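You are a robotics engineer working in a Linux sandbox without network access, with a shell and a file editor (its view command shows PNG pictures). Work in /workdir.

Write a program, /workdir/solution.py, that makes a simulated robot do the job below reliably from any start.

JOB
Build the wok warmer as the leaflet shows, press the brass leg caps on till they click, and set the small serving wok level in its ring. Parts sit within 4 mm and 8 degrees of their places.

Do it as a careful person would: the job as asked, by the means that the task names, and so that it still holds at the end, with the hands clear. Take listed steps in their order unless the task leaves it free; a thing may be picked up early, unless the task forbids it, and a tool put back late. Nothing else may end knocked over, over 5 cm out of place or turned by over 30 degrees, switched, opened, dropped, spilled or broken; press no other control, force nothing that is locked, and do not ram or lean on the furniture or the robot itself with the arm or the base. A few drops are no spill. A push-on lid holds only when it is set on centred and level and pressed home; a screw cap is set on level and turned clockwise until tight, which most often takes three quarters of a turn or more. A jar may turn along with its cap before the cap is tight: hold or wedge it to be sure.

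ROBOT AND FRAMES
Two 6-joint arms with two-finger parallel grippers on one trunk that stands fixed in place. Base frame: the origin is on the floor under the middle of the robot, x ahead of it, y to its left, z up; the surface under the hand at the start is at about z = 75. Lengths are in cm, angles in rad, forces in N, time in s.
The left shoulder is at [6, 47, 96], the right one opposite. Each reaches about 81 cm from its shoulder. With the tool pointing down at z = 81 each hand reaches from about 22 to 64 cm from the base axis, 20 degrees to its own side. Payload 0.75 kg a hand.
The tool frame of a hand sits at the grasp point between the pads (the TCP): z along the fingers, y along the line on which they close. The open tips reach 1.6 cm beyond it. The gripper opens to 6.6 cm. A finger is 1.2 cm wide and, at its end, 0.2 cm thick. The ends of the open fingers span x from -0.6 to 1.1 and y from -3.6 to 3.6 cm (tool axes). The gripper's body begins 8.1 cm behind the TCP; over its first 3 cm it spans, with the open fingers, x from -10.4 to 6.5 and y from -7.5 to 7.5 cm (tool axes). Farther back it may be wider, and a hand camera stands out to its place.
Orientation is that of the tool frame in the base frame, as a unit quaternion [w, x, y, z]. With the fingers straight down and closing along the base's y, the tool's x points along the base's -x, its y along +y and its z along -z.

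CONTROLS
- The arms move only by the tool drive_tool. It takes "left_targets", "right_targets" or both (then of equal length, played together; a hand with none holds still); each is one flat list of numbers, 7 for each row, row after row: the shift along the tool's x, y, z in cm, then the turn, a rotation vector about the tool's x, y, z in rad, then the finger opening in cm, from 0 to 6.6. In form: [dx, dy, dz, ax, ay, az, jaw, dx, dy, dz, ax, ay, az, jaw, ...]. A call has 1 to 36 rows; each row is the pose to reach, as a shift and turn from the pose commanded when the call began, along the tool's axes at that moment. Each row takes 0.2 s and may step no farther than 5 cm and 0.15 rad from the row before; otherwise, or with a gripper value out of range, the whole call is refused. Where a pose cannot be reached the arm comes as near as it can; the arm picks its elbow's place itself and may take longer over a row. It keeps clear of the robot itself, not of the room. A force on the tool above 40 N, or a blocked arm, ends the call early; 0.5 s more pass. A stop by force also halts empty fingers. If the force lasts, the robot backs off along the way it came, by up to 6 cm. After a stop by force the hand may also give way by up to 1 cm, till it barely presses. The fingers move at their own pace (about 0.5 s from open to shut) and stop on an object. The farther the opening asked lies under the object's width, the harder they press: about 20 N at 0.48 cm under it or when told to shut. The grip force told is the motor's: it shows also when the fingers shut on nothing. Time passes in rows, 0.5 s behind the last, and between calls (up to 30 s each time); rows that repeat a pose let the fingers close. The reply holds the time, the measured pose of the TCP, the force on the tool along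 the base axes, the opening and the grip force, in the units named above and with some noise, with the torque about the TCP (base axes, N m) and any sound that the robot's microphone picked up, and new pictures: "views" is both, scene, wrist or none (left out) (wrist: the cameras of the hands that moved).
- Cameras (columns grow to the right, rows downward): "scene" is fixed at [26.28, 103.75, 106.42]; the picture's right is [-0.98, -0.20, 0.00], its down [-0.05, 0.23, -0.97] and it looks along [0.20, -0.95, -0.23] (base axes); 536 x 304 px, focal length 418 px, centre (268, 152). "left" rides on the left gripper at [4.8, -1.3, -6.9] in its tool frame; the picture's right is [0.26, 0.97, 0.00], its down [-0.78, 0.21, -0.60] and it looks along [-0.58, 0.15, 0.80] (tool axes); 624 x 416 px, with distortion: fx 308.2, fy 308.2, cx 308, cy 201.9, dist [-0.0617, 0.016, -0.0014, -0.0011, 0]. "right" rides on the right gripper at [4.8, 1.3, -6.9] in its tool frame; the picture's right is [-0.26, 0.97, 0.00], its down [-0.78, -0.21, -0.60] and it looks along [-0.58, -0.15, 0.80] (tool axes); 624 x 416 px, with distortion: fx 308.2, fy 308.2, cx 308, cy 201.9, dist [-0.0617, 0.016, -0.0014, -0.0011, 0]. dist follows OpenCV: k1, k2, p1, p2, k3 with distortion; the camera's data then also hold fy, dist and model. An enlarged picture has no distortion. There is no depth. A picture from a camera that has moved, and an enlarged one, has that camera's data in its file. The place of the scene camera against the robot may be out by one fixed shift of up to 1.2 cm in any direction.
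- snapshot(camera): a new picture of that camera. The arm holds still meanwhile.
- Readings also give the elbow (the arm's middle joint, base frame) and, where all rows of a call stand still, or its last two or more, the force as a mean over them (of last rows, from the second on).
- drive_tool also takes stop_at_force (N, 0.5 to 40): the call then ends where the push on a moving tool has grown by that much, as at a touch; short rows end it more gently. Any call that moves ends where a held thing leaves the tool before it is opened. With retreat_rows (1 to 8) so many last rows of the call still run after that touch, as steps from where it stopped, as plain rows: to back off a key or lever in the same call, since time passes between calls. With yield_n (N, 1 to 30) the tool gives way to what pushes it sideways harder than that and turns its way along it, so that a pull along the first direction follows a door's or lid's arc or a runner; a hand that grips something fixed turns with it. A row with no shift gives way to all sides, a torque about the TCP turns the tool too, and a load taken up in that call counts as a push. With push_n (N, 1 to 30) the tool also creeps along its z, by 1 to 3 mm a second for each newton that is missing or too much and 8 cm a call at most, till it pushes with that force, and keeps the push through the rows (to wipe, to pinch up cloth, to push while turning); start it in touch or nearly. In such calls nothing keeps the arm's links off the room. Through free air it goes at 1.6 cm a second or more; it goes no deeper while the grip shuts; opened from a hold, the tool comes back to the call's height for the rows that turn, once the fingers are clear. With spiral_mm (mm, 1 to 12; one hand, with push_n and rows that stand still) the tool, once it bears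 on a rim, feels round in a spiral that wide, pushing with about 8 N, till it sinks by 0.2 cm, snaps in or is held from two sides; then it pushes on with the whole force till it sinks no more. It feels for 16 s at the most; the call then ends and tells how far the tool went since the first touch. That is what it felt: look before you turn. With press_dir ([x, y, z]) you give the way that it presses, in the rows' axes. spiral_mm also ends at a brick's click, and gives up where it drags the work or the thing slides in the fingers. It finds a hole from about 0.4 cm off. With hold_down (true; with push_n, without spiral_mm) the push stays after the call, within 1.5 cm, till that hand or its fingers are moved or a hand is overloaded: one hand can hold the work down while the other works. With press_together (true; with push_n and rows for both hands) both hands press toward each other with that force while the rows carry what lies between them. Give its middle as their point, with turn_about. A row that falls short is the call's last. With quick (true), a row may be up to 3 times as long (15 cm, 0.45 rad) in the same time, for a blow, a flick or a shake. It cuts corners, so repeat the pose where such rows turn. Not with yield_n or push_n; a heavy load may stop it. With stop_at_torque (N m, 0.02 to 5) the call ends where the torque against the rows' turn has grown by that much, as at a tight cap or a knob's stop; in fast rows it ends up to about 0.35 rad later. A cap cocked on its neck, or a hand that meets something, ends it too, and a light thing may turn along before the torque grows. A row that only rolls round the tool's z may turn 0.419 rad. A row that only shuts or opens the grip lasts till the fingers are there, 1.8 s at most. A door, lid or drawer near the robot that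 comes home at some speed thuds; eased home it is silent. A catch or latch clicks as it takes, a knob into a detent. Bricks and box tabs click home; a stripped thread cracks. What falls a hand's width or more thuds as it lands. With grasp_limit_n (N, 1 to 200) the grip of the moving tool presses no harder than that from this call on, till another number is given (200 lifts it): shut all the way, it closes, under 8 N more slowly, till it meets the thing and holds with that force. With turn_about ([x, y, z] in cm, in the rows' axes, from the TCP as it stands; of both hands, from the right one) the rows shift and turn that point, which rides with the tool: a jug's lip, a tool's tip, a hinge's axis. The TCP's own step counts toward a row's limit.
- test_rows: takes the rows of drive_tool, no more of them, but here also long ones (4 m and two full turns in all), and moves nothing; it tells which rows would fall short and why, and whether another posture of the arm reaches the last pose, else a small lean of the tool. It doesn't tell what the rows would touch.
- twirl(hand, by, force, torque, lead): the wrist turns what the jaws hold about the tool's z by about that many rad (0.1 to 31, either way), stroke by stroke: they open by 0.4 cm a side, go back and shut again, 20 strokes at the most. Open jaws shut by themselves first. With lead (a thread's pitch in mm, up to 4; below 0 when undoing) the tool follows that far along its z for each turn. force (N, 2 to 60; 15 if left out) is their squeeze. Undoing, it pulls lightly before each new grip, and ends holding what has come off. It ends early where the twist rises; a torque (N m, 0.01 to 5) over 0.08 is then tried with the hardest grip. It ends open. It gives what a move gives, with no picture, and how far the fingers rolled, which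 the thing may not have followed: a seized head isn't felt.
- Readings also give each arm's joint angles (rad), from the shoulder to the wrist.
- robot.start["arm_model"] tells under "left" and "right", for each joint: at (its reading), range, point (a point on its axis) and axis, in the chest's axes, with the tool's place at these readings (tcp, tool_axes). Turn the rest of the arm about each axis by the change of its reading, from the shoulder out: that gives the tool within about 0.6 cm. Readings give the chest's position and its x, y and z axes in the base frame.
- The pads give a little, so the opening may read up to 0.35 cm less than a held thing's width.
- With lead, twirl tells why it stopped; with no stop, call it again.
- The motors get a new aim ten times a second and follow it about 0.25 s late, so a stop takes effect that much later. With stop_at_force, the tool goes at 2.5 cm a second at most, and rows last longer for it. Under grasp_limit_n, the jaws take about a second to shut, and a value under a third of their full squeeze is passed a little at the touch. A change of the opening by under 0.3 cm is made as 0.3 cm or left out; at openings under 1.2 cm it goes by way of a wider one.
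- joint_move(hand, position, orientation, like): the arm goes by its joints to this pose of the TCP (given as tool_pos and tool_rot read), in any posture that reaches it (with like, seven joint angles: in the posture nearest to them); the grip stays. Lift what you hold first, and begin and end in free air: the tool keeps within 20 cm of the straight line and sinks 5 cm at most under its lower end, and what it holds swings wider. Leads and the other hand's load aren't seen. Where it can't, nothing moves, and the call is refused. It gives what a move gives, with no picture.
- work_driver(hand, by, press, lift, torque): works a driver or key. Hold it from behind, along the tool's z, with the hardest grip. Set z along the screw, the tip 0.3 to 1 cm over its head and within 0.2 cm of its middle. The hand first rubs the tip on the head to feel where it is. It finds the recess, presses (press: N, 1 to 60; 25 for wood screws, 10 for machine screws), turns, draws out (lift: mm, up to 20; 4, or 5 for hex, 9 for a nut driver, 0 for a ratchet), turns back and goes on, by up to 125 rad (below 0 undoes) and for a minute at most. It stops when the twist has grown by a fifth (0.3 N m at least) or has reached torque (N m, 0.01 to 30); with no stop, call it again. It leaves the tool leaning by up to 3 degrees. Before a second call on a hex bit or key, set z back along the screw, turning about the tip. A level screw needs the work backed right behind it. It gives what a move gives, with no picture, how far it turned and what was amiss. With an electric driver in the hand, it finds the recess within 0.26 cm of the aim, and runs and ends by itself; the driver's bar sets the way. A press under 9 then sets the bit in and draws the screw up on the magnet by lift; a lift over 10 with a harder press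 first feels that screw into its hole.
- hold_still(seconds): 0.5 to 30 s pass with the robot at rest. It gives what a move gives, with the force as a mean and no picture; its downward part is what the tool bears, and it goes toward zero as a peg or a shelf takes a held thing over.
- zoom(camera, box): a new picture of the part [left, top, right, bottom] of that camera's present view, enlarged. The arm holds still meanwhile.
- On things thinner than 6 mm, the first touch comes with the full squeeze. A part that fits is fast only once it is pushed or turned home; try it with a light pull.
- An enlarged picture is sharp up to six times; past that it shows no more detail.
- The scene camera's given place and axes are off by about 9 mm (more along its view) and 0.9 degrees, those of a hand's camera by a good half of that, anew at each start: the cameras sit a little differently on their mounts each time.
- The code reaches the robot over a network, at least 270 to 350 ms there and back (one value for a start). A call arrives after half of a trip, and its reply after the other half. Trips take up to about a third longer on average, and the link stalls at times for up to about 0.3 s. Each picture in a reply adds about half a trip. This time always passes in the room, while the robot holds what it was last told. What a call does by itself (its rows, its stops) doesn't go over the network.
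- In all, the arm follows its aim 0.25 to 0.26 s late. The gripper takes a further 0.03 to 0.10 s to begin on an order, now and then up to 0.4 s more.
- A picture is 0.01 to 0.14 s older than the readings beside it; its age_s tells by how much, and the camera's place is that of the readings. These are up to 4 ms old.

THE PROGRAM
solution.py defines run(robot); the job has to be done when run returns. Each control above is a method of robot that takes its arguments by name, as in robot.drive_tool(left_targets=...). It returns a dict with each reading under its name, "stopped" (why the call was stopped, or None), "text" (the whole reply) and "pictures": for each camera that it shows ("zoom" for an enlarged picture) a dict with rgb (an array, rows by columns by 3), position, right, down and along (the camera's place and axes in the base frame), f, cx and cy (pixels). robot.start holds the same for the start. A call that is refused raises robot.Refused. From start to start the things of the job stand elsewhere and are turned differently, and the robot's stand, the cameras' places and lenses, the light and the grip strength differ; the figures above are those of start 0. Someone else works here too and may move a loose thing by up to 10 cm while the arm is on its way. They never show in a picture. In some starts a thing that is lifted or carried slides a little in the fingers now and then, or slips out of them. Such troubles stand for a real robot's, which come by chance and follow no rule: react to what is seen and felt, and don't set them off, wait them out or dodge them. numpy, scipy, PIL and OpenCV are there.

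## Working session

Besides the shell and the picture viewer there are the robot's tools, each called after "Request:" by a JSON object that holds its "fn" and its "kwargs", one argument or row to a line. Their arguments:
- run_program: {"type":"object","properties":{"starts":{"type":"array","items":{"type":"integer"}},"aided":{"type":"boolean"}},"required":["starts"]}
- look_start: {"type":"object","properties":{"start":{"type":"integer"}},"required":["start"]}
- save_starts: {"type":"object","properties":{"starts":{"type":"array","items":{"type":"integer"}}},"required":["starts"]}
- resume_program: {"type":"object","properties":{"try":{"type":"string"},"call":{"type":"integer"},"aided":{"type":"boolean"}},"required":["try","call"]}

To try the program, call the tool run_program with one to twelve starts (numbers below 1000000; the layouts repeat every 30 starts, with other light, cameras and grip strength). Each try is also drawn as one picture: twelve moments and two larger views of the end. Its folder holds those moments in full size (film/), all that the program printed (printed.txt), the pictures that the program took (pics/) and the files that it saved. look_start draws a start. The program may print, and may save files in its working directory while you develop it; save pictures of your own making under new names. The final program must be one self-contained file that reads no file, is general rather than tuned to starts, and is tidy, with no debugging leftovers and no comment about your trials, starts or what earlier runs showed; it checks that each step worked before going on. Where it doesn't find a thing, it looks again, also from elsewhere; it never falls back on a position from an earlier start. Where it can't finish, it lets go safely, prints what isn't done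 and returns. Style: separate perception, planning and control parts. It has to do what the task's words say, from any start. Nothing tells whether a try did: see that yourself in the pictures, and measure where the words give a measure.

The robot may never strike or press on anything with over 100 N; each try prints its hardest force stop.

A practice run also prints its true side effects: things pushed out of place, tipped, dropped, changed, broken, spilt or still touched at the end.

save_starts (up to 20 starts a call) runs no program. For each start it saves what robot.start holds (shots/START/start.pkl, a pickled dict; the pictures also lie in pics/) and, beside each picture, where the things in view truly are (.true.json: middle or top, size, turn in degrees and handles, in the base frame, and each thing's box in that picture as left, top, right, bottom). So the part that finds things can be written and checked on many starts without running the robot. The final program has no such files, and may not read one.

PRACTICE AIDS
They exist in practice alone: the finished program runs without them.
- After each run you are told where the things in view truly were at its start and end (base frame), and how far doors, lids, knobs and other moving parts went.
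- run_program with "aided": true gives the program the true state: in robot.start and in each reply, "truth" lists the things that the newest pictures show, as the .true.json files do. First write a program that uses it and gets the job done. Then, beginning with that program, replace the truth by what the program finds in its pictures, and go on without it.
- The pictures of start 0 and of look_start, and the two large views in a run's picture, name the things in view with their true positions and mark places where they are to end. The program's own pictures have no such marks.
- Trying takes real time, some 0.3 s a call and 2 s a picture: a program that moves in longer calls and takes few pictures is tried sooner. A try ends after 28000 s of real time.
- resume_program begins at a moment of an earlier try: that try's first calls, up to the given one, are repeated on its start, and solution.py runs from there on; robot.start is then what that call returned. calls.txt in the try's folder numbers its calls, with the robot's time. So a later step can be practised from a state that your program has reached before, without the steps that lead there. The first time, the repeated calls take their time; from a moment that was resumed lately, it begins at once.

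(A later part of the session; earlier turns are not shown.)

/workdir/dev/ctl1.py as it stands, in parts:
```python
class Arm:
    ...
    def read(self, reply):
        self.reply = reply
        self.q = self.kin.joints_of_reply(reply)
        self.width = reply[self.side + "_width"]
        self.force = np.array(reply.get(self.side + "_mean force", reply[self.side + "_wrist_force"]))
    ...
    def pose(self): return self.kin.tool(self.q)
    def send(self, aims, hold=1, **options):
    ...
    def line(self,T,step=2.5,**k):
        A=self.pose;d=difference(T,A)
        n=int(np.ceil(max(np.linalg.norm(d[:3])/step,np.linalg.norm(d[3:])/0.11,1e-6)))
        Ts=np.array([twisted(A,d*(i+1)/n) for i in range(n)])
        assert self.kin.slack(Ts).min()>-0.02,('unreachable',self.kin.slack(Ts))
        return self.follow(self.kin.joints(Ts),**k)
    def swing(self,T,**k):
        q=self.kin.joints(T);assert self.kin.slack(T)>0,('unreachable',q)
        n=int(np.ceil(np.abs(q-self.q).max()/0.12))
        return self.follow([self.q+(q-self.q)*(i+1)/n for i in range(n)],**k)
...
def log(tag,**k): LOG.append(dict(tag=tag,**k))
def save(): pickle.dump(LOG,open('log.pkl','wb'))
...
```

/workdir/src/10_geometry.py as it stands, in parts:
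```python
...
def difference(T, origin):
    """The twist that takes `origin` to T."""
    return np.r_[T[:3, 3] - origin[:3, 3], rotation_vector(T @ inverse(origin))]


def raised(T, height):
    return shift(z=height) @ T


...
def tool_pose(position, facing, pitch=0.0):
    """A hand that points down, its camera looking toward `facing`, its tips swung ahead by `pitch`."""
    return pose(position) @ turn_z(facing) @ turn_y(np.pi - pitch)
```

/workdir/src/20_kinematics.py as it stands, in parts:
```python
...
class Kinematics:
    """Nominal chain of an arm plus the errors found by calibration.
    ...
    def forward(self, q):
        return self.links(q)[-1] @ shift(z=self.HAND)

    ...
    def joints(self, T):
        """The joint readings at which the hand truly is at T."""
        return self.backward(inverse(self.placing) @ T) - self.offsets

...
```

```bash
cd /workdir && cat dev/hdr.py dev/ctl1.py dev/cal19.py dev/vis0.py
```

```text
import numpy as np, cv2, pickle, time
from scipy.spatial.transform import Rotation
from scipy.optimize import least_squares
np.set_printoptions(precision=3,suppress=True,linewidth=170)
class Arm:
    BAND = np.array([3.0, 13.0, 8.0, 3.0, 3.5, 3.0]) * 1e-3
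    def __init__(self, robot, side):
        self.robot, self.side = robot, side
        self.kin = Kinematics(side, robot.start)
        self.band = self.BAND.copy()
        self.read(robot.start)
        self.aim = self.q.copy()
        self.way = np.zeros(6)
        self.jaw = 6.6
    def read(self, reply):
        self.reply = reply
        self.q = self.kin.joints_of_reply(reply)
        self.width = reply[self.side + "_width"]
        self.force = np.array(reply.get(self.side + "_mean force", reply[self.side + "_wrist_force"]))
    @property
    def pose(self): return self.kin.tool(self.q)
    def send(self, aims, hold=1, **options):
        poses=[self.kin.forward(q) for q in aims]
        poses+=[poses[-1]]*hold; aims=list(aims)+[aims[-1]]*hold
        while poses:
            origin=inverse(self.kin.forward(self.aim)); rows=[]
            for T in poses[:36]:
                D=origin@T; w=rotation_vector(D)
                if np.linalg.norm(w)>2.8: break
                rows.append([*D[:3,3],*w,self.jaw])
            n=len(rows)
            reply=self.robot.drive_tool(**{self.side+"_targets":[float(v) for r in rows for v in r]},**options)
            self.read(reply); self.aim=np.array(aims[n-1]); poses=poses[n:]; aims=aims[n:]
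            if reply['stopped'] or 'out of reach' in reply['text']: print('STOP',reply['stopped'],reply['text'][-400:]); break
        return reply
    def follow(self, qs, free=True, hold=1, dead=0.0012, **options):
        q0=self.q.copy(); way=self.way.copy(); aims=[]; last=q0.copy(); aim=self.aim.copy()
        for q in qs:
            moving=np.abs(q-last)>dead
            way=np.where(moving,np.sign(q-last),way); last=np.where(moving,q,last)
            aim=np.where(moving,q+way*self.band,aim); aims.append(aim)
        dense=[];prev=self.aim
        for a in aims:
            d=difference(self.kin.forward(a),self.kin.forward(prev))
            n=int(np.ceil(max(np.linalg.norm(d[:3])/4.5,np.linalg.norm(d[3:])/0.135,1e-6)))
            dense+=[prev+(a-prev)*(k+1)/n for k in range(n)];prev=a
        reply=self.send(dense,hold,**options)
        if free:
            moved=(np.abs(self.q-q0)>0.002)&(last!=q0)
            surprise=self.aim-self.q-way*self.band
            flipped=moved&(way*self.way<0)&(np.abs(self.q-q0).max()<0.15)
            self.band=np.clip(self.band+0.15*flipped*way*surprise,0.5*self.BAND,2*self.BAND)
            self.aim=np.where(moved,self.q+way*self.band,np.clip(self.aim,self.q-self.band,self.q+self.band))
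        self.way=way
        return reply
    def line(self,T,step=2.5,**k):
        A=self.pose;d=difference(T,A)
        n=int(np.ceil(max(np.linalg.norm(d[:3])/step,np.linalg.norm(d[3:])/0.11,1e-6)))
        Ts=np.array([twisted(A,d*(i+1)/n) for i in range(n)])
        assert self.kin.slack(Ts).min()>-0.02,('unreachable',self.kin.slack(Ts))
        return self.follow(self.kin.joints(Ts),**k)
    def swing(self,T,**k):
        q=self.kin.joints(T);assert self.kin.slack(T)>0,('unreachable',q)
        n=int(np.ceil(np.abs(q-self.q).max()/0.12))
        return self.follow([self.q+(q-self.q)*(i+1)/n for i in range(n)],**k)
    def settle(self,T,tol=0.07,tries=5):
        errs=[]
        for i in range(tries+1):
            d=difference(self.pose,T);errs.append(d[:3].round(2).tolist())
            if np.linalg.norm(d[:3])<tol or i==tries: break
            self.line(T)
        print('settle',errs,np.degrees(d[3:]).round(2),(self.band*1000).round(1))
    def grip(self,jaw,**k):
        self.jaw=jaw;return self.send([self.aim],1,**k)
LOG=[]
def log(tag,**k): LOG.append(dict(tag=tag,**k))
def save(): pickle.dump(LOG,open('log.pkl','wb'))
def snap(arm,tag,box=None,**k):
    r=arm.robot.snapshot(camera=arm.side) if box is None else arm.robot.zoom(camera=arm.side,box=[int(b) for b in box])
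    pic=list(r['pictures'].values())[0]
    log(tag,pic=pic,side=arm.side,T=arm.kin.camera(arm.kin.joints_of_picture(pic)),tools={a.side:a.pose for a in ARMS},widths={a.side:a.width for a in ARMS},mount=arm.kin.mount,truth=r.get('truth'),**k)
def pixel(arm,X):
    Y=apply(inverse(arm.kin.camera(arm.q)),X);return Y[:2]/Y[2]*308.2+[308,202]
def box_at(arm,X,z):
    u=pixel(arm,X);w=np.array([312,208])/z;u=np.clip(u,w,[624,416]-w);return [*(u-w),*(u+w)]
def look_pose(arm,X,dist,facing,pitch,pix=(308,120)):
    T=tool_pose([0,0,0],facing,pitch);C=T@arm.kin.mount
    ray=unit([(pix[0]-308)/308.2,(pix[1]-202)/308.2,1])
    return pose(np.array(X)-apply(C,ray*dist))@T
ARMS=[]
def truth(r,name): return [t for t in r['truth'] if t['name'].endswith(name)]
def arms19(robot):
    L,R=Arm(robot,'left'),Arm(robot,'right');ARMS[:]=[L,R]
    L.kin.set_errors(CAL19['left']);R.kin.set_errors(CAL19['right']);return L,R
CAL19={'left': [-0.00816, 0.00383, 0.00327, 0.03925, 0.00311, -0.05231, -0.48419, 0.07747, 0.19312, 0.01253, 0.01383, 0.00298, 0.4716, 0.27942, 0.34338, -4e-05, -0.0035, -0.0021], 'right': [-0.02658, 0.00433, 0.00531, 0.05903, 0.01736, 0.0305, 0.21476, -0.03749, -0.703, 0.0044, 0.01355, 0.00264, 0.2722, -0.06399, 0.43115, 0.00437, -0.00146, -5e-05]}
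import numpy as np, cv2, pickle
from scipy.spatial.transform import Rotation as Rot
from scipy.optimize import least_squares
np.set_printoptions(precision=3,suppress=True,linewidth=170)
def rv(v): return cv2.Rodrigues(np.asarray(v,float))[0]
def vr(R): return Rot.from_matrix(R).as_rotvec()
def q2R(q): return Rot.from_quat([q[1],q[2],q[3],q[0]]).as_matrix()
class Cam:
    def __init__(s,pic):
        s.rgb=pic['rgb'];s.f=pic['f'];s.c=np.array([pic['cx'],pic['cy']],float)
        s.dist=np.array(pic.get('dist',[0]*5),float)
        R=np.array([pic['right'],pic['down'],pic['along']],float).T
        U,_,V=np.linalg.svd(R);s.R=U@V;s.p=np.array(pic['position'],float)
        s.R0=s.R.copy();s.p0=s.p.copy()
        s.g=np.log(s.rgb.astype(np.float32).mean(2)+8)
    def proj(s,X,R=None,p=None):
        R=s.R if R is None else R;p=s.p if p is None else p
        Y=(X-p)@R;x=Y[...,0]/Y[...,2];y=Y[...,1]/Y[...,2]
        k1,k2,p1,p2,k3=s.dist;r2=x*x+y*y;k=1+r2*(k1+r2*(k2+r2*k3))
        return np.stack([x*k+2*p1*x*y+p2*(r2+2*x*x),y*k+p1*(r2+2*y*y)+2*p2*x*y],-1)*s.f+s.c-OFF
    def rect(s,O,ex,ey,half,ppc):
        a=(np.arange(int(2*half*ppc))+.5)/ppc-half
        X=np.array(O)+a[None,:,None]*np.array(ex)+a[:,None,None]*np.array(ey)
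        uv=s.proj(X).astype(np.float32)
        return cv2.remap(s.rgb,uv[...,0],uv[...,1],cv2.INTER_CUBIC)
OFF=0.5
def samp(g,uv):
    sh=uv.shape[:-1];uv=uv.reshape(-1,uv.shape[-2],2).astype(np.float32)
    return cv2.remap(g,uv[...,0],uv[...,1],cv2.INTER_LINEAR,borderMode=cv2.BORDER_REPLICATE).reshape(sh)
def circle(c,r,n,a0=0):
    a=a0+np.arange(n)*2*np.pi/n
    rad=np.stack([np.cos(a),np.sin(a),0*a],1)
    return np.array(c)+r*rad,np.stack([-np.sin(a),np.cos(a),0*a],1),rad
def save(name,rgb,sc=1):
    if sc!=1: rgb=cv2.resize(rgb,None,fx=sc,fy=sc,interpolation=cv2.INTER_CUBIC)
    cv2.imwrite(name,rgb[...,::-1])
def find_edges(c,X,T,N,reach,R=None,p=None,g=None,mask=None,minstep=0.02):
    """X points, T tangents, N direction to the brighter side. returns uv, n, ok, strength"""
    g=c.gs if g is None else g
    uv=c.proj(X,R,p);t=c.proj(X+0.01*T,R,p)-uv;t/=np.linalg.norm(t,axis=1,keepdims=True)+1e-12
    n=np.stack([t[:,1],-t[:,0]],1);n*=np.sign(np.sum(n*(c.proj(X+0.01*N,R,p)-uv),1))[:,None]
    s=np.arange(-reach-1,reach+1.01,0.5)
    prof=0
    for k in (-1.5,0,1.5): prof=prof+samp(g,uv[:,None]+s[None,:,None]*n[:,None]+k*t[:,None])/3
    d=prof[:,2:]-prof[:,:-2];s=s[1:-1]
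    w=d*np.exp(-0.5*(s/reach)**2);w[:,1:-1]*=(d[:,1:-1]>=d[:,2:])&(d[:,1:-1]>=d[:,:-2])
    i=np.argmax(w[:,1:-1],1)+1;k=np.arange(len(X))
    a,b,cc=d[k,i-1],d[k,i],d[k,i+1]
    off=s[i]+0.5*np.clip(0.5*(a-cc)/np.minimum(a-2*b+cc,-1e-9),-1,1)
    e=uv+off[:,None]*n;h,wd=g.shape[:2]
    ok=(w[k,i]>0)&(b>minstep)&(e[:,0]>3)&(e[:,0]<wd-4)&(e[:,1]>3)&(e[:,1]<h-4)
    if mask is not None: ok&=samp(mask,e[:,None])[:,0]<0.01
    return e,n,ok,b
def line(a,b,n):
    a=np.array(a,float);b=np.array(b,float);t=(b-a)/np.linalg.norm(b-a)
    return a+(b-a)*((np.arange(n)+.5)/n)[:,None],np.tile(t,(n,1))
```

```bash
cd /workdir && cat dev/e4.py dev/g2.py dev/g3.py dev/a4.py montage.py dump2.py; ls shots/0 shots/0/pics; cat shots/0/pics/*scene*.true.json | head -c 3000
```

```text
def run(robot):
    t0=time.time()
    try: body(robot)
    finally: save();print('real',time.time()-t0)
def body(robot):
    t0=time.time()
    L,R=arms19(robot)
    R.swing(tool_pose([30,-32,100],0.3))
    X=np.array([42,-4,93.])
    L.swing(look_pose(L,X+[0,0,5],30,-1.57+0.26,1.05,(308,130)),hold=2)
    for facing in(0,1.57,3.0,-1.57):
        R.swing(tool_pose(X,facing),hold=2)
        snap(L,'hand',box_at(L,X+[0,0,7],1.8))
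        snap(L,'tips',box_at(L,X+[0,0,1.5],4))
    print('t',time.time()-t0,R.reply['t'])
    L.swing(tool_pose([30,30,100],-0.5))
    # friction: ramps in every joint at once
    T=tool_pose([42,0,92],0.9,0.5);R.swing(T);q=R.aim.copy()
    for sgn,n in((1,10),(-1,22),(1,22)):
        for k in range(n):
            q=q+sgn*np.array([1,3,-2,1,1,1])*1e-3
            R.send([q],0);log('ramp',q=R.q,aim=R.aim,F=R.force,t=R.reply['t'])
    print('t',time.time()-t0,R.reply['t'])
    # close-ups
    B=pose([38.8,7.3,75])@turn_z(np.radians(-95))
    for X,d,pitch in(([5.515,-5.515,2.2],13,0.1),([5.8,-3.6,1.9],13,0.1),([5.515,-5.515,2.2],13,0.6),([5.8,-3.6,1.9],13,0.6)):
        X=apply(B,X);R.swing(raised(R.pose,3));R.swing(look_pose(R,X,d+3,1.0,pitch,(316,200)),hold=2);snap(R,'close',box_at(R,X,6),X=X)
    R.swing(tool_pose([36,-10,98],0.5,0.3))
    # pick a leg, show it
    def show(tag,X0):
        for T in(tool_pose([42,-6,96],1.3,0.6),tool_pose([42,-6,96],1.0,1.5)):
            R.swing(T,hold=2);X=apply(R.pose,X0)
            L.swing(look_pose(L,X,20,-1.1,0.95,(308,120)),hold=2)
            snap(L,tag,box_at(L,X,2.5));snap(R,tag+'_own')
        L.swing(tool_pose([30,30,100],-0.5))
    for tag,X,facing,pitch,X0,jaw in(('leg',[63.5,-23.2,82.3],0.4,0.5,[1.2,0,2],3.5),('plate',[54.3,-20.8,81.0],np.radians(4),0.0,[0,0,2],3)):
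        T=tool_pose(X,facing,pitch)
        R.grip(jaw);R.swing(raised(T,8));R.line(raised(T,4));R.settle(raised(T,4),0.12,2);snap(R,tag+'_pre');R.line(T,step=1);R.settle(T,0.12,2);snap(R,tag+'_at')
        R.grip(0);print(tag,R.width,R.reply['right_grasp_force']);T=R.pose
        R.line(raised(T,2),step=.7);R.line(raised(T,12))
        print([t for t in R.robot.snapshot(camera='right')['truth'] if tag in t['name']])
        show(tag,X0)
        R.swing(raised(T,12));R.line(raised(T,2.5));R.settle(raised(T,1.8),0.1,3);R.line(T,step=.5);print('back',difference(R.pose,T),R.force)
        R.grip(jaw);R.line(raised(T,10))
        print([t for t in R.robot.snapshot(camera='right')['truth'] if tag in t['name']])
    T=tool_pose([35.3,-13.0,77.75],0.8)
    R.swing(raised(T,8));R.line(raised(T,3));R.settle(raised(T,3),.12,2);R.line(T,step=1);snap(R,'cap_at');R.grip(0);print('cap',R.width);T=R.pose
    R.line(raised(T,12));show('cap',[0,0,1.3])
    R.swing(raised(T,8));R.line(raised(T,.1));R.grip(6.6);R.line(raised(T,10))
    T=tool_pose([44.4,-30.5,77.65],1.5)
    R.swing(raised(T,8));R.line(raised(T,3));R.settle(raised(T,3),.12,2);R.line(T,step=1);snap(R,'collar_at');R.grip(0);print('collar',R.width);T=R.pose
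    R.line(raised(T,12));show('collar',[0,0,1.3])
    R.swing(raised(T,8));R.line(raised(T,.1));R.grip(6.6);R.line(raised(T,10))
from vis0 import *
L=pickle.load(open('../runs/005_start0/log.pkl','rb'))
pics=[p for e in L for k,p in e['r'].get('pictures',{}).items()]
G0=dict(t=1.0,a=5.515,ro=1.13,ri=0.73,zs=2.2,so=5.7,sl=3.9,sw=0.55,si=0.2,zl=2.0,co=3.29,ci=2.92,zc=1.6)
def model(G,eye):
    F=[]
    X,T,N=circle([0,0,G['t']],9.8,120)
    near=np.sum((eye-X)*N,1)>0
    X[near,2]=0
    F.append((X,T,N))
    for sx in(-1,1):
        for sy in(-1,1):
            X,T,N=circle([sx*G['a'],sy*G['a'],G['zs']],G['ro'],24);F.append((X,T,-N))
            X,T,N=circle([sx*G['a'],sy*G['a'],G['zs']],G['ri'],24);F.append((X,T,N))
    X,T,N=circle([0,0,G['zc']],G['co'],48);F.append((X,T,-N))
    X,T,N=circle([0,0,G['zc']],G['ci'],48);F.append((X,T,N))
    for k in (0,1,2):
        R=rv([0,0,k*np.pi/2])
        for off,sg in((G['sw'],-1),(-G['sw'],1),(G['si'],1),(-G['si'],-1)):
            X,T=line([G['so']+off,-3.2,G['zl']],[G['so']+off,3.2,G['zl']],16)
            F.append((X@R.T,T@R.T,np.tile([sg,0,0],(16,1))@R.T))
        for e in(-1,1):
            X,T=line([G['so']-.35,e*G['sl'],G['zl']],[G['so']+.35,e*G['sl'],G['zl']],3)
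            F.append((X@R.T,T@R.T,np.tile([0,-e,0],(3,1))@R.T))
    return [np.vstack(a) for a in zip(*F)]
Rb=rv([0,0,np.radians(16)]);pb=np.array([43.5,17,75])
cams=[]
for i in range(3,15):
    c=Cam(pics[i]);c.R=Rb.T@c.R;c.p=Rb.T@(c.p-pb);c.gs=cv2.GaussianBlur(c.rgb.astype(np.float32).mean(2)/80,(0,0),0.8);cams.append(c)
def moved(c,x): return rv(x[3:])@c.R,rv(x[3:])@c.p+x[:3]
def fit1(c,G,reach,sel=None,prior=1):
    X,T,N=model(G,c.p)
    if sel is not None: X,T,N=X[sel],T[sel],N[sel]
    e,n,ok,b=find_edges(c,X,T,N,reach,minstep=0.1 if sel is not None else .02)
    def f(x): return np.r_[np.sum((c.proj(X[ok],*moved(c,x))-e[ok])*n[ok],1),prior*x[3:]]
    x=least_squares(f,np.zeros(6),loss='cauchy',f_scale=max(reach/4,.5)).x
    c.R,c.p=moved(c,x)
for k in range(0,12,2):
    c=cams[k]
    for reach in(25,15,8,5): fit1(c,G0,reach,np.arange(120),2000)
    for reach in(3,3,3,2,2,2): fit1(c,G0,reach,prior=100)
    z=cams[k+1];z.R=c.R.copy();z.p=c.p.copy()
    for reach in(4,4,3,3,3): fit1(z,G0,reach,prior=100)
keys=[k for k in G0 if k!='zs'];G=dict(G0)
for it in range(4):
    obs=[]
    for c in cams:
        X,T,N=model(G,c.p);obs.append(find_edges(c,X,T,N,3))
    def f(x):
        g=dict(G,**dict(zip(keys,x)));o=[]
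        for k,c in enumerate(cams):
            X=model(g,c.p)[0];e,n,ok,b=obs[k]
            o.append(np.sum((c.proj(X[ok],*moved(c,x[len(keys)+6*k:][:6]))-e[ok])*n[ok],1))
        return np.concatenate(o)
    r=least_squares(f,np.r_[[G[k] for k in keys],np.zeros(6*len(cams))],loss='cauchy',f_scale=.5,max_nfev=8)
    G.update(zip(keys,r.x))
    for k,c in enumerate(cams): c.R,c.p=moved(c,r.x[len(keys)+6*k:][:6])
    print({k:round(float(v),3) for k,v in G.items()},np.median(abs(r.fun)))
out=[]
for c in cams:
    Rw=Rb@c.R;pw=Rb@c.p+pb
    print('dp',pw-c.p0,'drot',np.degrees(vr(Rw@c.R0.T)))
for c in [cams[i] for i in(1,5,9,11)]:
    im=cv2.resize(c.rgb,None,fx=1.5,fy=1.5,interpolation=cv2.INTER_CUBIC);im=np.clip(im*1.8,0,255).astype(np.uint8)
    for u in c.proj(model(G,c.p)[0]): cv2.circle(im,tuple(np.round((u+.5)*1.5-.5).astype(int)),1,(255,0,0),-1)
    out.append(im)
save('../m.png',np.vstack([np.hstack(out[:2]),np.hstack(out[2:])]))
from vis0 import *
import sys
src=open('g2.py').read()
exec(src[src.index('def model'):src.index('Rb=rv')]);exec(src[src.index('def moved'):src.index('for k in range(0,12,2)')].replace("minstep=0.1 if sel is not None else .02)","minstep=0.1 if sel is not None else .02,mask=c.mask)"))
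G={'t': 1.0, 'a': 5.515, 'ro': 1.125, 'ri': 0.735, 'zs': 2.2, 'so': 5.8, 'sl': 3.89, 'sw': 0.534, 'si': 0.172, 'zl': 1.85, 'co': 3.282, 'ci': 2.921, 'zc': 1.58}
run=sys.argv[1]
L=pickle.load(open(f'../runs/{run}/log.pkl','rb'))
b=[t for t in L[0]['r']['truth'] if 'base' in t['name']][0]
Rb=rv([0,0,np.radians(b['yaw'])]);pb=np.array([*b['centre'][:2],75])
res=[];out=[]
for side in('left','right'):
    E=[e for e in L if e['tag']=='cal' and e['side']==side]
    mx=np.percentile([e['r']['pictures'][side]['rgb'].mean(2) for e in E],90,axis=0)
    mx=np.max([e["r"]["pictures"][side]["rgb"].mean(2) for e in E],axis=0);mask=(mx<75).astype(np.float32);mask[:,225:400]=0;mask=cv2.dilate(mask,np.ones((7,7)))
    cv2.imwrite(f'mask_{side}.png',np.hstack([mask*255,mx]))
    for e in E:
        c=Cam(e['r']['pictures'][side]);c.R=Rb.T@c.R;c.p=Rb.T@(c.p-pb);c.gs=cv2.GaussianBlur(c.rgb.astype(np.float32).mean(2)/80,(0,0),0.8);c.mask=mask
        for reach in(30,20,12,8,5): fit1(c,G,reach,np.arange(120),2000)
        best=None;R0,p0=c.R,c.p
        for dy in np.radians([-4,-2,0,2,4]):
            c.R,c.p=rv([0,0,dy])@R0,rv([0,0,dy])@p0
            for reach in(3,3,2,2,2): fit1(c,G,reach,prior=30)
            X,T,N=model(G,c.p);ed,n,ok,bb=find_edges(c,X,T,N,2,mask=mask);r=np.sum((c.proj(X)-ed)*n,1)
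            sc=np.sum(ok*np.exp(-r**2/0.5))
            if best is None or sc>best[0]: best=(sc,c.R,c.p,np.median(abs(r[ok])),ok.sum())
        c.R,c.p=best[1:3]
        Rw=Rb@c.R;pw=Rb@c.p+pb
        q=np.delete(e['r'][side+'_joint angles'],2)
        print(side,q,'dp',pw-c.p0,'drot',np.degrees(vr(Rw@c.R0.T)),'%.0f %.2f %d'%(best[0],best[3],best[4]))
        res.append(dict(side=side,q=q,R0=c.R0,p0=c.p0,R=Rw,p=pw,score=best[0],med=best[3],cmd=(e['p'],e['R'])))
        if len(res)%8==0:
            im=c.rgb.copy()
            for u in c.proj(model(G,c.p)[0]): cv2.circle(im,tuple(np.round(u).astype(int)),0,(255,0,0),-1)
            out.append(im)
pickle.dump(res,open(f'cal_{run}.pkl','wb'))
save('../m.png',np.vstack([np.hstack(out[i:i+3]) for i in range(0,len(out)-2,3)]))
for f in('hdr.py','../src/10_geometry.py','../src/20_kinematics.py'): exec(open(f).read())
st=pickle.load(open('../shots/19/start.pkl','rb'))
res=pickle.load(open('cal_006_start19.pkl','rb'))
out={}
for side in('left','right'):
    K=Kinematics(side,st);D=[r for r in res if r['side']==side and r['score']>150]
    qs=[K.backward(pose(r['p0'],r['R0'])@inverse(K.given_mount)) for r in D]
    print(np.std([q-r['q'] for q,r in zip(qs,D)],0)*1000,np.mean([q-r['q'] for q,r in zip(qs,D)],0)*1000)
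    for j in range(6): print(j,abs(np.mean(np.exp(2j*np.pi*np.array([r['q'][j] for r in D])/(2*np.pi/4096)))),end=' ')
    def f(x):
        K.set_errors(x*K.ERROR_SPREAD)
        o=[difference(K.camera(q)@shift(z=25),pose(r['p'],r['R'])@shift(z=25))/[.03,.03,.03,.002,.002,.002] for q,r in zip(qs,D)]
        return np.r_[np.concatenate(o),x]
    s=least_squares(f,np.zeros(18),loss='soft_l1');print('\n',s.x,np.median(abs(s.fun[:-18].reshape(-1,6)),0)*1.48)
    out[side]=(s.x*K.ERROR_SPREAD).round(5).tolist()
open('cal19.py','w').write('CAL19=%r\n'%out)
import sys,cv2,numpy as np
out=sys.argv[1]; cols=int(sys.argv[2]); sc=float(sys.argv[3]); fs=sys.argv[4:]
ims=[cv2.imread(f) for f in fs]
h=max(i.shape[0] for i in ims); w=max(i.shape[1] for i in ims)
rows=(len(ims)+cols-1)//cols
M=np.zeros((rows*h,cols*w,3),np.uint8)
for k,i in enumerate(ims):
    r,c=divmod(k,cols); M[r*h:r*h+i.shape[0],c*w:c*w+i.shape[1]]=i
    cv2.putText(M,fs[k][-28:],(c*w+4,r*h+14),0,0.45,(0,255,255),1)
M=cv2.resize(M,None,fx=sc,fy=sc,interpolation=cv2.INTER_AREA if sc<1 else cv2.INTER_CUBIC)
cv2.imwrite(out,M)
import json,pickle,sys,glob
for s in range(30):
    d=pickle.load(open(f'shots/{s}/start.pkl','rb'))
    seen={}
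    for c in ['scene','left','right']:
        j=json.load(open(f'shots/{s}/pics/000_{c}.true.json'))
        for t in j['things']:
            seen[(t['name'],tuple(t['centre']))]=t
    o=[]
    def f(n,yaw=False):
        return ' '.join('(%.0f,%.0f%s%s%s)'%(t['centre'][0],t['centre'][1],',y%d'%t['yaw'] if yaw else '',',T%d'%t['tilt'] if t['tilt'] else '', ',z%.1f'%t['centre'][2] if n in('cap','collar','cell','holder') else '') for k,t in sorted(seen.items()) if t['name'].endswith(n))
    print(s,'B',f('base',1),'R',f('ring'),'W',f('wok'),'H',f('holder'),'F',f('cell'),'C',f('collar'),'L',f('warmer leg').split(' ')[0],'\n     caps',f('cap'), 'cam',d['pictures']['scene']['position'].round(), d['pictures']['scene']['f'])
shots/0:
pics
start.pkl

shots/0/pics:
000_left.json
000_left.png
000_left.true.json
000_right.json
000_right.png
000_right.true.json
000_scene.json
000_scene.png
000_scene.true.json
{"time_s": 0.0, "things": [{"name": "iron warmer base", "centre": [43.5, 17.0, 76.1], "size": [19.6, 19.6, 2.2], "yaw": 16.0, "tilt": 0, "foot_top_z": [75.0, 77.2], "box": [235, 173, 324, 207]}, {"name": "burner holder", "centre": [41.6, -2.5, 77.2], "size": [5.7, 5.7, 2.6], "yaw": -87.0, "tilt": 0, "foot_top_z": [75.9, 78.5], "box": [290, 153, 311, 168]}, {"name": "blue fuel cell", "centre": [42.0, -11.4, 77.6], "size": [5.0, 5.0, 3.4], "yaw": -87.0, "tilt": 0, "foot_top_z": [75.9, 79.3], "box": [295, 144, 312, 158]}, {"name": "brass flame collar", "centre": [35.4, -20.5, 76.5], "size": [5.8, 5.8, 1.2], "yaw": 162.0, "tilt": 0, "foot_top_z": [75.9, 77.1], "box": [320, 145, 339, 153]}, {"name": "green wind plate", "centre": [52.2, -4.0, 78.7], "size": [7.0, 0.3, 5.6], "yaw": 3.0, "tilt": 0, "foot_top_z": [75.9, 81.5], "box": [250, 141, 276, 159]}, {"name": "green wind plate",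 "centre": [52.5, -10.9, 78.7], "size": [7.0, 0.3, 5.6], "yaw": 3.0, "tilt": 0, "foot_top_z": [75.9, 81.5], "box": [255, 136, 279, 153]}, {"name": "green wind plate", "centre": [52.8, -17.9, 78.7], "size": [7.0, 0.3, 5.6], "yaw": 3.0, "tilt": 0, "foot_top_z": [75.9, 81.5], "box": [260, 132, 283, 148]}, {"name": "warmer leg", "centre": [61.1, -1.5, 80.6], "size": [1.4, 1.4, 9.4], "yaw": -87.0, "tilt": 0, "foot_top_z": [75.9, 85.3], "box": [226, 128, 231, 159]}, {"name": "warmer leg", "centre": [61.3, -7.5, 80.6], "size": [1.4, 1.4, 9.4], "yaw": -87.0, "tilt": 0, "foot_top_z": [75.9, 85.3], "box": [231, 125, 237, 154]}, {"name": "warmer leg", "centre": [61.6, -13.5, 80.6], "size": [1.4, 1.4, 9.4], "yaw": -87.0, "tilt": 0, "foot_top_z": [75.9, 85.3], "box": [236, 121, 242, 149]}, {"name": "warmer leg", "centre": [61.9, -19.5, 80.6], "size": [1.4, 1.4, 9.4], "yaw": -87.0, "tilt": 0, "foot_top_z": [75.9, 85.3], "box": [241, 118, 246, 145]}, {"name": "black wok ring", "centre": [36.5, 43.5, 77.4], "size": [17.8, 17.8, 0.6], "yaw": -89.0, "tilt": 0, "foot_top_z": [77.1, 77.7], "box": [234, 211, 349, 263]}, {"name": "small serving wok", "centre": [57.0, 44.0, 79.0], "size": [22.6, 16.7, 6.3], "yaw": -89.0, "tilt": 0, "foot_top_z": [75.9, 82.1], "box": [112, 178, 219, 241]}, {"name": "brass leg cap", "centre": [33.7, -11.4, 76.6], "size": [1.6, 1.6, 1.4], "yaw": 150.0, "tilt": 0, "foot_top_z": [75.9, 77.2]}, {"name": "brass leg cap", "centre": [26.7, -1.1, 75.7], "size": [1.6, 1.6, 1.4], "yaw": 151.0, "tilt": 180, "foot_top_z": [75.0, 76.3], "box": [354, 167, 361, 174]}, {"name": "brass leg cap", "centre": [28.6, -10.1, 75.7], "size": [1.6, 1.6, 1.4], "yaw": -47.0, "tilt": 0, "foot_top_z": [75.0, 76.3], "box": [348, 159, 354, 165]}]}
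```

View /workdir/start0/pics/000_scene.png

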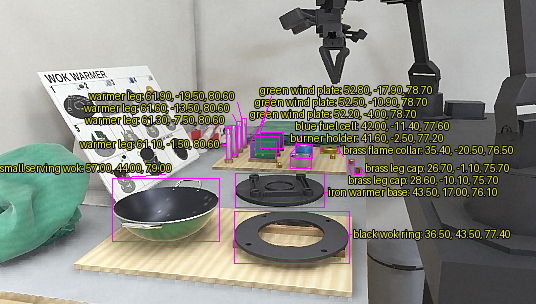

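View /workdir/start0/pics/000_right.png

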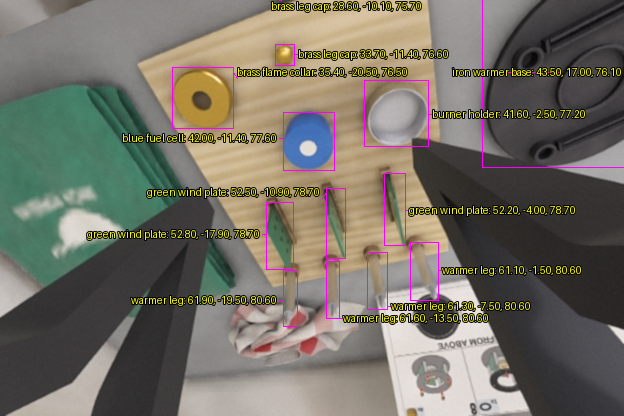

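View /workdir/start0/pics/000_left.png

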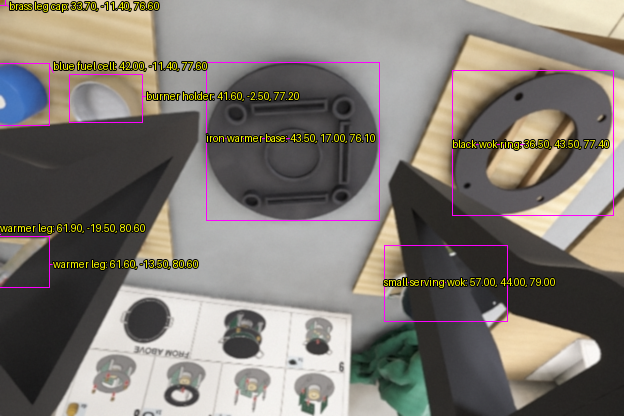

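```bash
cd /workdir/dev && cat > e5.py <<'EOF'
def run(robot):
    t0=time.time();print('begin',t0%10000)
    try: body(robot)
    finally: save();print('real',time.time()-t0,'end',time.time()%10000)
def body(robot):
    R=Arm(robot,'right');K=R.kin
    rng=np.random.default_rng(0)
    R.line(raised(R.pose,2))
    T=tool_pose([38,2,93],0.9,0.5);R.swing(T);q0=K.joints(T)
    up=K.joints(raised(T,2.5))-q0;print(up)
    D=np.where(up<-1e-2,-1,1)*np.maximum(abs(up),[.02,.045,.03,.025,.025,.025])
    for name,n in(('fast',2),('slow',6)):
        E=[]
        for k in range(8):
            q=K.joints(pose(rng.uniform(-.2,.2,3))@T)
            R.send([q+D,q+D]+[q+D*(1-(i+1)/n) for i in range(n)],1)
            E.append(np.r_[(R.q-q)*1000,difference(R.pose,K.forward(q))[:3]*10]);log(name,q=R.q,aim=q)
        print(name);print(np.array(E).round(1),'\nsd',np.std(E,0).round(2))
    E=[]
    for k in range(8):
        q=K.joints(pose(rng.uniform(-.2,.2,3))@T);sg=rng.choice([-1,1],6)
        R.send([q+sg*(-1)**i*np.array([4,16,10,5,5,4])*1e-3*a for i,a in enumerate(np.linspace(3,.8,14))],1)
        E.append(np.r_[(R.q-q)*1000,difference(R.pose,K.forward(q))[:3]*10]);log('dither',q=R.q,aim=q)
    print('dither');print(np.array(E).round(1),'\nsd',np.std(E,0).round(2))
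    for step in(.15,.4):
        R.send([q0+D,q0+D]+[q0+D*(1-(i+1)/4) for i in range(4)],1);E=[]
        for k in range(9):
            q=K.joints(raised(T,-step*k));R.send([q],0)
            E.append(np.r_[(R.q-q)*1000,difference(R.pose,K.forward(q))[:3]*10])
        print('descent',step);print(np.array(E).round(1))
    print(R.reply['t'])
EOF
cat > mk.sh <<'EOF'
#!/bin/sh
cd /workdir/dev; cat hdr.py ../src/10_geometry.py ../src/20_kinematics.py ctl1.py cal19.py $1 > ../solution.py
EOF
chmod +x mk.sh; ./mk.sh e5.py
```

```text
(no output)
```

Request:
{"fn": "run_program", "kwargs": {
  "starts": [0,19,11],
  "aided": true
}}

```text
start 0: the program crashed; ended at 5 s after 3 calls; force stops 0; side effects: none; picture: runs/009_start0/film.png
truly, at the start (base frame, cm): iron warmer base middle [43.5, 17.0, 76.1], turned 16.0 degrees; burner holder middle [41.6, -2.5, 77.2], turned -87.0 degrees; blue fuel cell middle [42.0, -11.4, 77.6], turned -87.0 degrees; brass flame collar middle [35.4, -20.5, 76.5], turned 162.0 degrees; green wind plate middle [52.2, -4.0, 78.7], turned 3.0 degrees; green wind plate middle [52.5, -10.9, 78.7], turned 3.0 degrees; green wind plate middle [52.8, -17.9, 78.7], turned 3.0 degrees; warmer leg middle [61.1, -1.5, 80.6], turned -87.0 degrees; warmer leg middle [61.3, -7.5, 80.6], turned -87.0 degrees; warmer leg middle [61.6, -13.5, 80.6], turned -87.0 degrees; warmer leg middle [61.9, -19.5, 80.6], turned -87.0 degrees; black wok ring middle [36.5, 43.5, 77.4], turned -89.0 degrees; small serving wok middle [57.0, 44.0, 79.0], turned -89.0 degrees; brass leg cap middle [33.7, -11.4, 76.6], turned 150.0 degrees; brass leg cap middle [26.7, -1.1, 75.7], turned 151.0 degrees; brass leg cap middle [28.6, -10.1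, 75.7], turned -47.0 degrees
truly, at the end (base frame, cm): iron warmer base middle [43.5, 17.0, 76.1], turned 16.0 degrees; burner holder middle [41.6, -2.5, 77.2], turned -87.0 degrees; blue fuel cell middle [42.0, -11.4, 77.6], turned -87.0 degrees; brass flame collar middle [35.4, -20.5, 76.5], turned 162.0 degrees; green wind plate middle [52.2, -4.0, 78.7], turned 3.0 degrees; green wind plate middle [52.5, -10.9, 78.7], turned 3.0 degrees; green wind plate middle [52.8, -17.9, 78.7], turned 3.0 degrees; warmer leg middle [61.1, -1.5, 80.6], turned -87.0 degrees; warmer leg middle [61.3, -7.5, 80.6], turned -87.0 degrees; warmer leg middle [61.6, -13.5, 80.6], turned -87.0 degrees; warmer leg middle [61.9, -19.5, 80.6], turned -87.0 degrees; black wok ring middle [36.5, 43.5, 77.4], turned -89.0 degrees; small serving wok middle [57.0, 44.0, 79.0], turned -89.0 degrees; brass leg cap middle [33.7, -11.4, 76.6], turned 150.0 degrees; brass leg cap middle [26.7, -1.1, 75.7], turned 151.0 degrees; brass leg cap middle [28.6, -10.1, 75.7], turned -47.0 degrees
begin 448.37033581733704
[ 0.    -0.023 -0.048  0.005  0.07  -0.007]
real 5.607922315597534 end 453.9782600402832
Traceback (most recent call last):
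  File "solution.py", line 314, in run
    try: body(robot)
         ~~~~^^^^^^^
  File "solution.py", line 327, in body
    R.send([q+D,q+D]+[q+D*(1-(i+1)/n) for i in range(n)],1)
    ~~~~~~^^^^^^^^^^^^^^^^^^^^^^^^^^^^^^^^^^^^^^^^^^^^^^^^^
  File "solution.py", line 248, in send
    reply=self.robot.drive_tool(**{self.side+"_targets":[float(v) for r in rows for v in r]},**options)
Refused: row 1 steps farther than a row can; nothing moved

start 19: the program crashed; ended at 45 s after 20 calls; force stops 0; side effects: none; picture: runs/009_start19/film.png
truly, at the start (base frame, cm): iron warmer base middle [38.8, 7.3, 76.1], turned -95.0 degrees; burner holder middle [31.4, -24.9, 77.0], turned 168.0 degrees; blue fuel cell middle [50.8, -8.8, 77.6], turned 95.0 degrees; brass flame collar middle [44.4, -30.5, 76.5], turned -86.0 degrees; green wind plate middle [53.9, -13.8, 78.7], turned 4.0 degrees; green wind plate middle [54.8, -27.8, 78.7], turned 4.0 degrees; warmer leg middle [62.7, -11.3, 80.6], turned -86.0 degrees; warmer leg middle [63.1, -17.2, 80.6], turned -86.0 degrees; warmer leg middle [63.5, -23.2, 80.6], turned -86.0 degrees; warmer leg middle [63.9, -29.2, 80.6], turned -86.0 degrees; black wok ring middle [39.3, 35.2, 77.4], turned -94.0 degrees; small serving wok middle [59.7, 33.6, 79.0], turned -94.0 degrees; brass leg cap middle [35.3, -13.0, 76.6], turned -86.0 degrees; brass leg cap middle [43.3, -16.5, 76.6], turned -55.0 degrees; brass leg cap middle [50.4, -23.9, 76.6], turned 41.0 degrees; brass leg cap middle [63.9, -33.4, 76.6], turned 93.0 degrees
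truly, at the end (base frame, cm): iron warmer base middle [38.8, 7.3, 76.1], turned -95.0 degrees; burner holder middle [31.4, -24.9, 77.0], turned 168.0 degrees; blue fuel cell middle [50.8, -8.8, 77.6], turned 95.0 degrees; brass flame collar middle [44.4, -30.5, 76.5], turned -86.0 degrees; green wind plate middle [53.9, -13.8, 78.7], turned 4.0 degrees; green wind plate middle [54.8, -27.8, 78.7], turned 4.0 degrees; warmer leg middle [62.7, -11.3, 80.6], turned -86.0 degrees; warmer leg middle [63.1, -17.2, 80.6], turned -86.0 degrees; warmer leg middle [63.5, -23.2, 80.6], turned -86.0 degrees; warmer leg middle [63.9, -29.2, 80.6], turned -86.0 degrees; black wok ring middle [39.3, 35.2, 77.4], turned -94.0 degrees; small serving wok middle [59.7, 33.6, 79.0], turned -94.0 degrees; brass leg cap middle [35.3, -13.0, 76.6], turned -86.0 degrees; brass leg cap middle [43.3, -16.5, 76.6], turned -55.0 degrees; warmer parts board middle [49.3, -21.1, 76.0], turned -86.0 degrees; serving wok board middle [49.3, 34.4, 76.0], turned -94.0 degrees
begin 447.8926475048065
[ 0.    -0.023 -0.048  0.005  0.07  -0.007]
fast
[[ -7.7  -6.9 -12.9  14.7   2.4  -5.8   3.7   1.2   8.6]
 [ -5.7  -8.3  -4.8   9.6  -4.6  -0.6   2.8   0.8   7.1]
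 [ -6.1 -12.3  -4.9   5.8  -2.    0.9   3.3   0.1   9.2]
 [ -4.  -16.5   1.9   5.3  -5.4   5.2   1.8  -0.1   9.4]
 [-12.  -13.7  -3.4  17.9   0.4  -7.8   4.3  -1.6   9.1]
 [ -8.8 -12.1  -9.4  10.5   2.3  -5.3   4.3  -0.1  10.4]
 [ -9.  -12.4 -11.1  10.2   9.4  -4.6   4.1  -0.9  10.6]
 [ -4.7 -14.3  -5.2   7.9   2.4   2.4   2.    0.1  10. ]] 
sd [2.49 2.92 4.42 4.01 4.41 4.29 0.94 0.83 1.05]
slow
[[ -5.7 -13.1  -6.5   8.7   2.6   1.5   2.5   0.1   9.8]
 [ -6.6 -11.1  -8.6  13.3   1.9  -3.8   2.8   0.7   9.5]
 [ -5.3 -12.1 -11.1   6.4   6.4   0.3   3.    0.4  10.7]
 [ -7.3 -12.7  -5.4  11.6   2.7  -3.6   2.8  -0.5   9.1]
 [ -7.  -10.5  -6.6   9.7   1.3  -3.8   3.2  -0.1   8.5]
 [ -6.9 -12.1  -3.4   9.   -0.8  -3.7   3.   -0.4   8.4]
 [ -5.1 -13.2  -6.2   5.7   3.   -1.7   2.6  -0.    9.8]
 [ -8.2  -8.4 -15.6  15.9   7.9  -8.2   3.7   0.8  10. ]] 
sd [1.   1.52 3.58 3.2  2.61 2.77 0.34 0.45 0.73]
real 49.73224997520447 end 497.62489891052246
Traceback (most recent call last):
  File "solution.py", line 314, in run
    try: body(robot)
         ~~~~^^^^^^^
  File "solution.py", line 333, in body
    R.send([q+sg*(-1)**i*np.array([4,16,10,5,5,4])*1e-3*a for i,a in enumerate(np.linspace(3,.8,14))],1)
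    ~~~~~~^^^^^^^^^^^^^^^^^^^^^^^^^^^^^^^^^^^^^^^^^^^^^^^^^^^^^^^^^^^^^^^^^^^^^^^^^^^^^^^^^^^^^^^^^^^^^^
  File "solution.py", line 248, in send
    reply=self.robot.drive_tool(**{self.side+"_targets":[float(v) for r in rows for v in r]},**options)
Refused: row 2 steps farther than a row can; nothing moved

start 11: the program crashed; ended at 5 s after 3 calls; force stops 0; side effects: none; picture: runs/009_start11/film.png
truly, at the start (base frame, cm): iron warmer base middle [51.1, 2.4, 76.1], turned 172.0 degrees; burner holder middle [41.3, -17.5, 77.2], turned -90.0 degrees; blue fuel cell middle [41.3, -26.5, 77.6], turned -90.0 degrees; brass flame collar middle [33.1, -29.9, 76.5], turned 47.0 degrees; green wind plate middle [51.8, -19.5, 78.7], turned 0.0 degrees; green wind plate middle [51.8, -26.5, 78.7], turned 0.0 degrees; green wind plate middle [51.8, -33.5, 78.7], turned 0.0 degrees; warmer leg middle [60.8, -17.5, 80.6], turned -90.0 degrees; warmer leg middle [60.8, -23.5, 80.6], turned -90.0 degrees; warmer leg middle [60.8, -29.5, 80.6], turned -90.0 degrees; warmer leg middle [60.8, -35.5, 80.6], turned -90.0 degrees; black wok ring middle [39.6, 29.3, 77.4], turned -91.0 degrees; small serving wok middle [60.1, 28.8, 79.0], turned -91.0 degrees; brass leg cap middle [32.1, -21.0, 76.6], turned 129.0 degrees; brass leg cap middle [65.5, -23.7, 75.7], turned -43.0 degrees; brass leg cap middle [26.9, -38.8, 75.7], turned 65.0 degrees
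truly, at the end (base frame, cm): iron warmer base middle [51.1, 2.4, 76.1], turned 172.0 degrees; burner holder middle [41.3, -17.5, 77.2], turned -90.0 degrees; blue fuel cell middle [41.3, -26.5, 77.6], turned -90.0 degrees; brass flame collar middle [33.1, -29.9, 76.5], turned 47.0 degrees; green wind plate middle [51.8, -19.5, 78.7], turned 0.0 degrees; green wind plate middle [51.8, -26.5, 78.7], turned 0.0 degrees; green wind plate middle [51.8, -33.5, 78.7], turned 0.0 degrees; warmer leg middle [60.8, -17.5, 80.6], turned -90.0 degrees; warmer leg middle [60.8, -23.5, 80.6], turned -90.0 degrees; warmer leg middle [60.8, -29.5, 80.6], turned -90.0 degrees; warmer leg middle [60.8, -35.5, 80.6], turned -90.0 degrees; black wok ring middle [39.6, 29.3, 77.4], turned -91.0 degrees; small serving wok middle [60.1, 28.8, 79.0], turned -91.0 degrees; brass leg cap middle [32.1, -21.0, 76.6], turned 129.0 degrees; brass leg cap middle [65.5, -23.7, 75.7], turned -43.0 degrees; brass leg cap middle [26.9, -38.8, 75.7], turned 65.0 degrees
begin 447.51920437812805
STOP None nt angles: [0.782, 0.44, 0.0, 1.356, -0.086, 0.944, 0.164]
right_elbow: [18.89, -34.24, 120.57]
right hand out of reach, approached as far as the arm can: row 12 (row 12: the arm would meet the other arm; short by 2.3 cm and 0.052 rad)
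right joints allow a turn about the tool's z of: [2.793, -3.142]
chest position: [0.01, 0.01, 96.01]
chest axes: [[1.0, 0.0, 0.0], [0.0, 1.0, 0.0], [0.0, 0.0, 1.0]]
[ 0.    -0.023 -0.048  0.005  0.07  -0.007]
real 4.9920265674591064 end 452.5112326145172
Traceback (most recent call last):
  File "solution.py", line 314, in run
    try: body(robot)
         ~~~~^^^^^^^
  File "solution.py", line 327, in body
    R.send([q+D,q+D]+[q+D*(1-(i+1)/n) for i in range(n)],1)
    ~~~~~~^^^^^^^^^^^^^^^^^^^^^^^^^^^^^^^^^^^^^^^^^^^^^^^^^
  File "solution.py", line 248, in send
    reply=self.robot.drive_tool(**{self.side+"_targets":[float(v) for r in rows for v in r]},**options)
Refused: row 1 steps farther than a row can; nothing moved
```

```bash
cd /workdir/dev && cat > e5.py <<'EOF'
def run(robot):
    try: body(robot)
    finally: save()
def body(robot):
    R=Arm(robot,'right');K=R.kin;L=Arm(robot,'left')
    rng=np.random.default_rng(0)
    L.swing(tool_pose([30,35,100],-0.5))
    T=tool_pose([38,2,93],0.9,0.5);R.swing(T);q0=K.joints(T)
    up=K.joints(raised(T,2.5))-q0
    D=np.where(up<-1e-2,-1,1)*np.maximum(abs(up),[.02,.045,.03,.025,.025,.025])
    for name,n,hold in(('slow',6,1),('slow2',12,3)):
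        for k in range(8):
            q=K.joints(pose(rng.uniform(-.2,.2,3))@T)
            R.send([q+D,q+D]+[q+D*(1-(i+1)/n) for i in range(n)],hold)
            log(name,q=R.q,aim=q)
    for k in range(8):
        R.send([q0+D,q0+D]+[q0+D*(1-(i+1)/6) for i in range(6)],1);log('same',q=R.q,aim=q0)
    for k in range(8):
        q=K.joints(pose(rng.uniform(-.2,.2,3))@T);sg=rng.choice([-1,1],6)*[1,1,1,1,1,1];sg[2]=-sg[1]
        R.send([q+sg*(-1)**i*np.array([4,16,10,5,5,4])*1e-3*a for i,a in enumerate(np.linspace(2.5,.8,14))],1)
        log('dither',q=R.q,aim=q)
    for step in(.15,.4):
        R.send([q0+D,q0+D]+[q0+D*(1-(i+1)/4) for i in range(4)],1)
        for k in range(10):
            q=K.joints(raised(T,-step*k));R.send([q],0);log('descent%g'%step,q=R.q,aim=q)
    for k in range(6):
        R.send([q],0);log('rest',q=R.q,aim=q)
    for ax in range(2):
        for k in range(12):
            e=np.zeros(3);e[ax]=.05;T=pose(e)@T
            q=K.joints(raised(T,-3.6));R.send([q],0);log('side%d'%ax,q=R.q,aim=q)
EOF
./mk.sh e5.py
cat > a8.py <<'EOF'
import sys,glob
for f in('hdr.py','../src/10_geometry.py','../src/20_kinematics.py'): exec(open(f).read())
for d in sorted(glob.glob('../runs/%s_*'%sys.argv[1])):
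    st=pickle.load(open('../shots/%s/start.pkl'%d.split('start')[1],'rb'));K=Kinematics('right',st)
    L=pickle.load(open(d+'/log.pkl','rb'));print(d)
    for tag in dict.fromkeys(e['tag'] for e in L):
        E=np.array([np.r_[(e['q']-e['aim'])*1000,difference(K.forward(e['q']),K.forward(e['aim']))*[10,10,10,1000,1000,1000]] for e in L if e['tag']==tag])
        print('%-12s'%tag,E.mean(0).round(1)[:9],E.std(0).round(2))
        if tag in sys.argv[2:] and d.endswith('19'): print(E.round(1))
EOF
```

```text
(no output)
```

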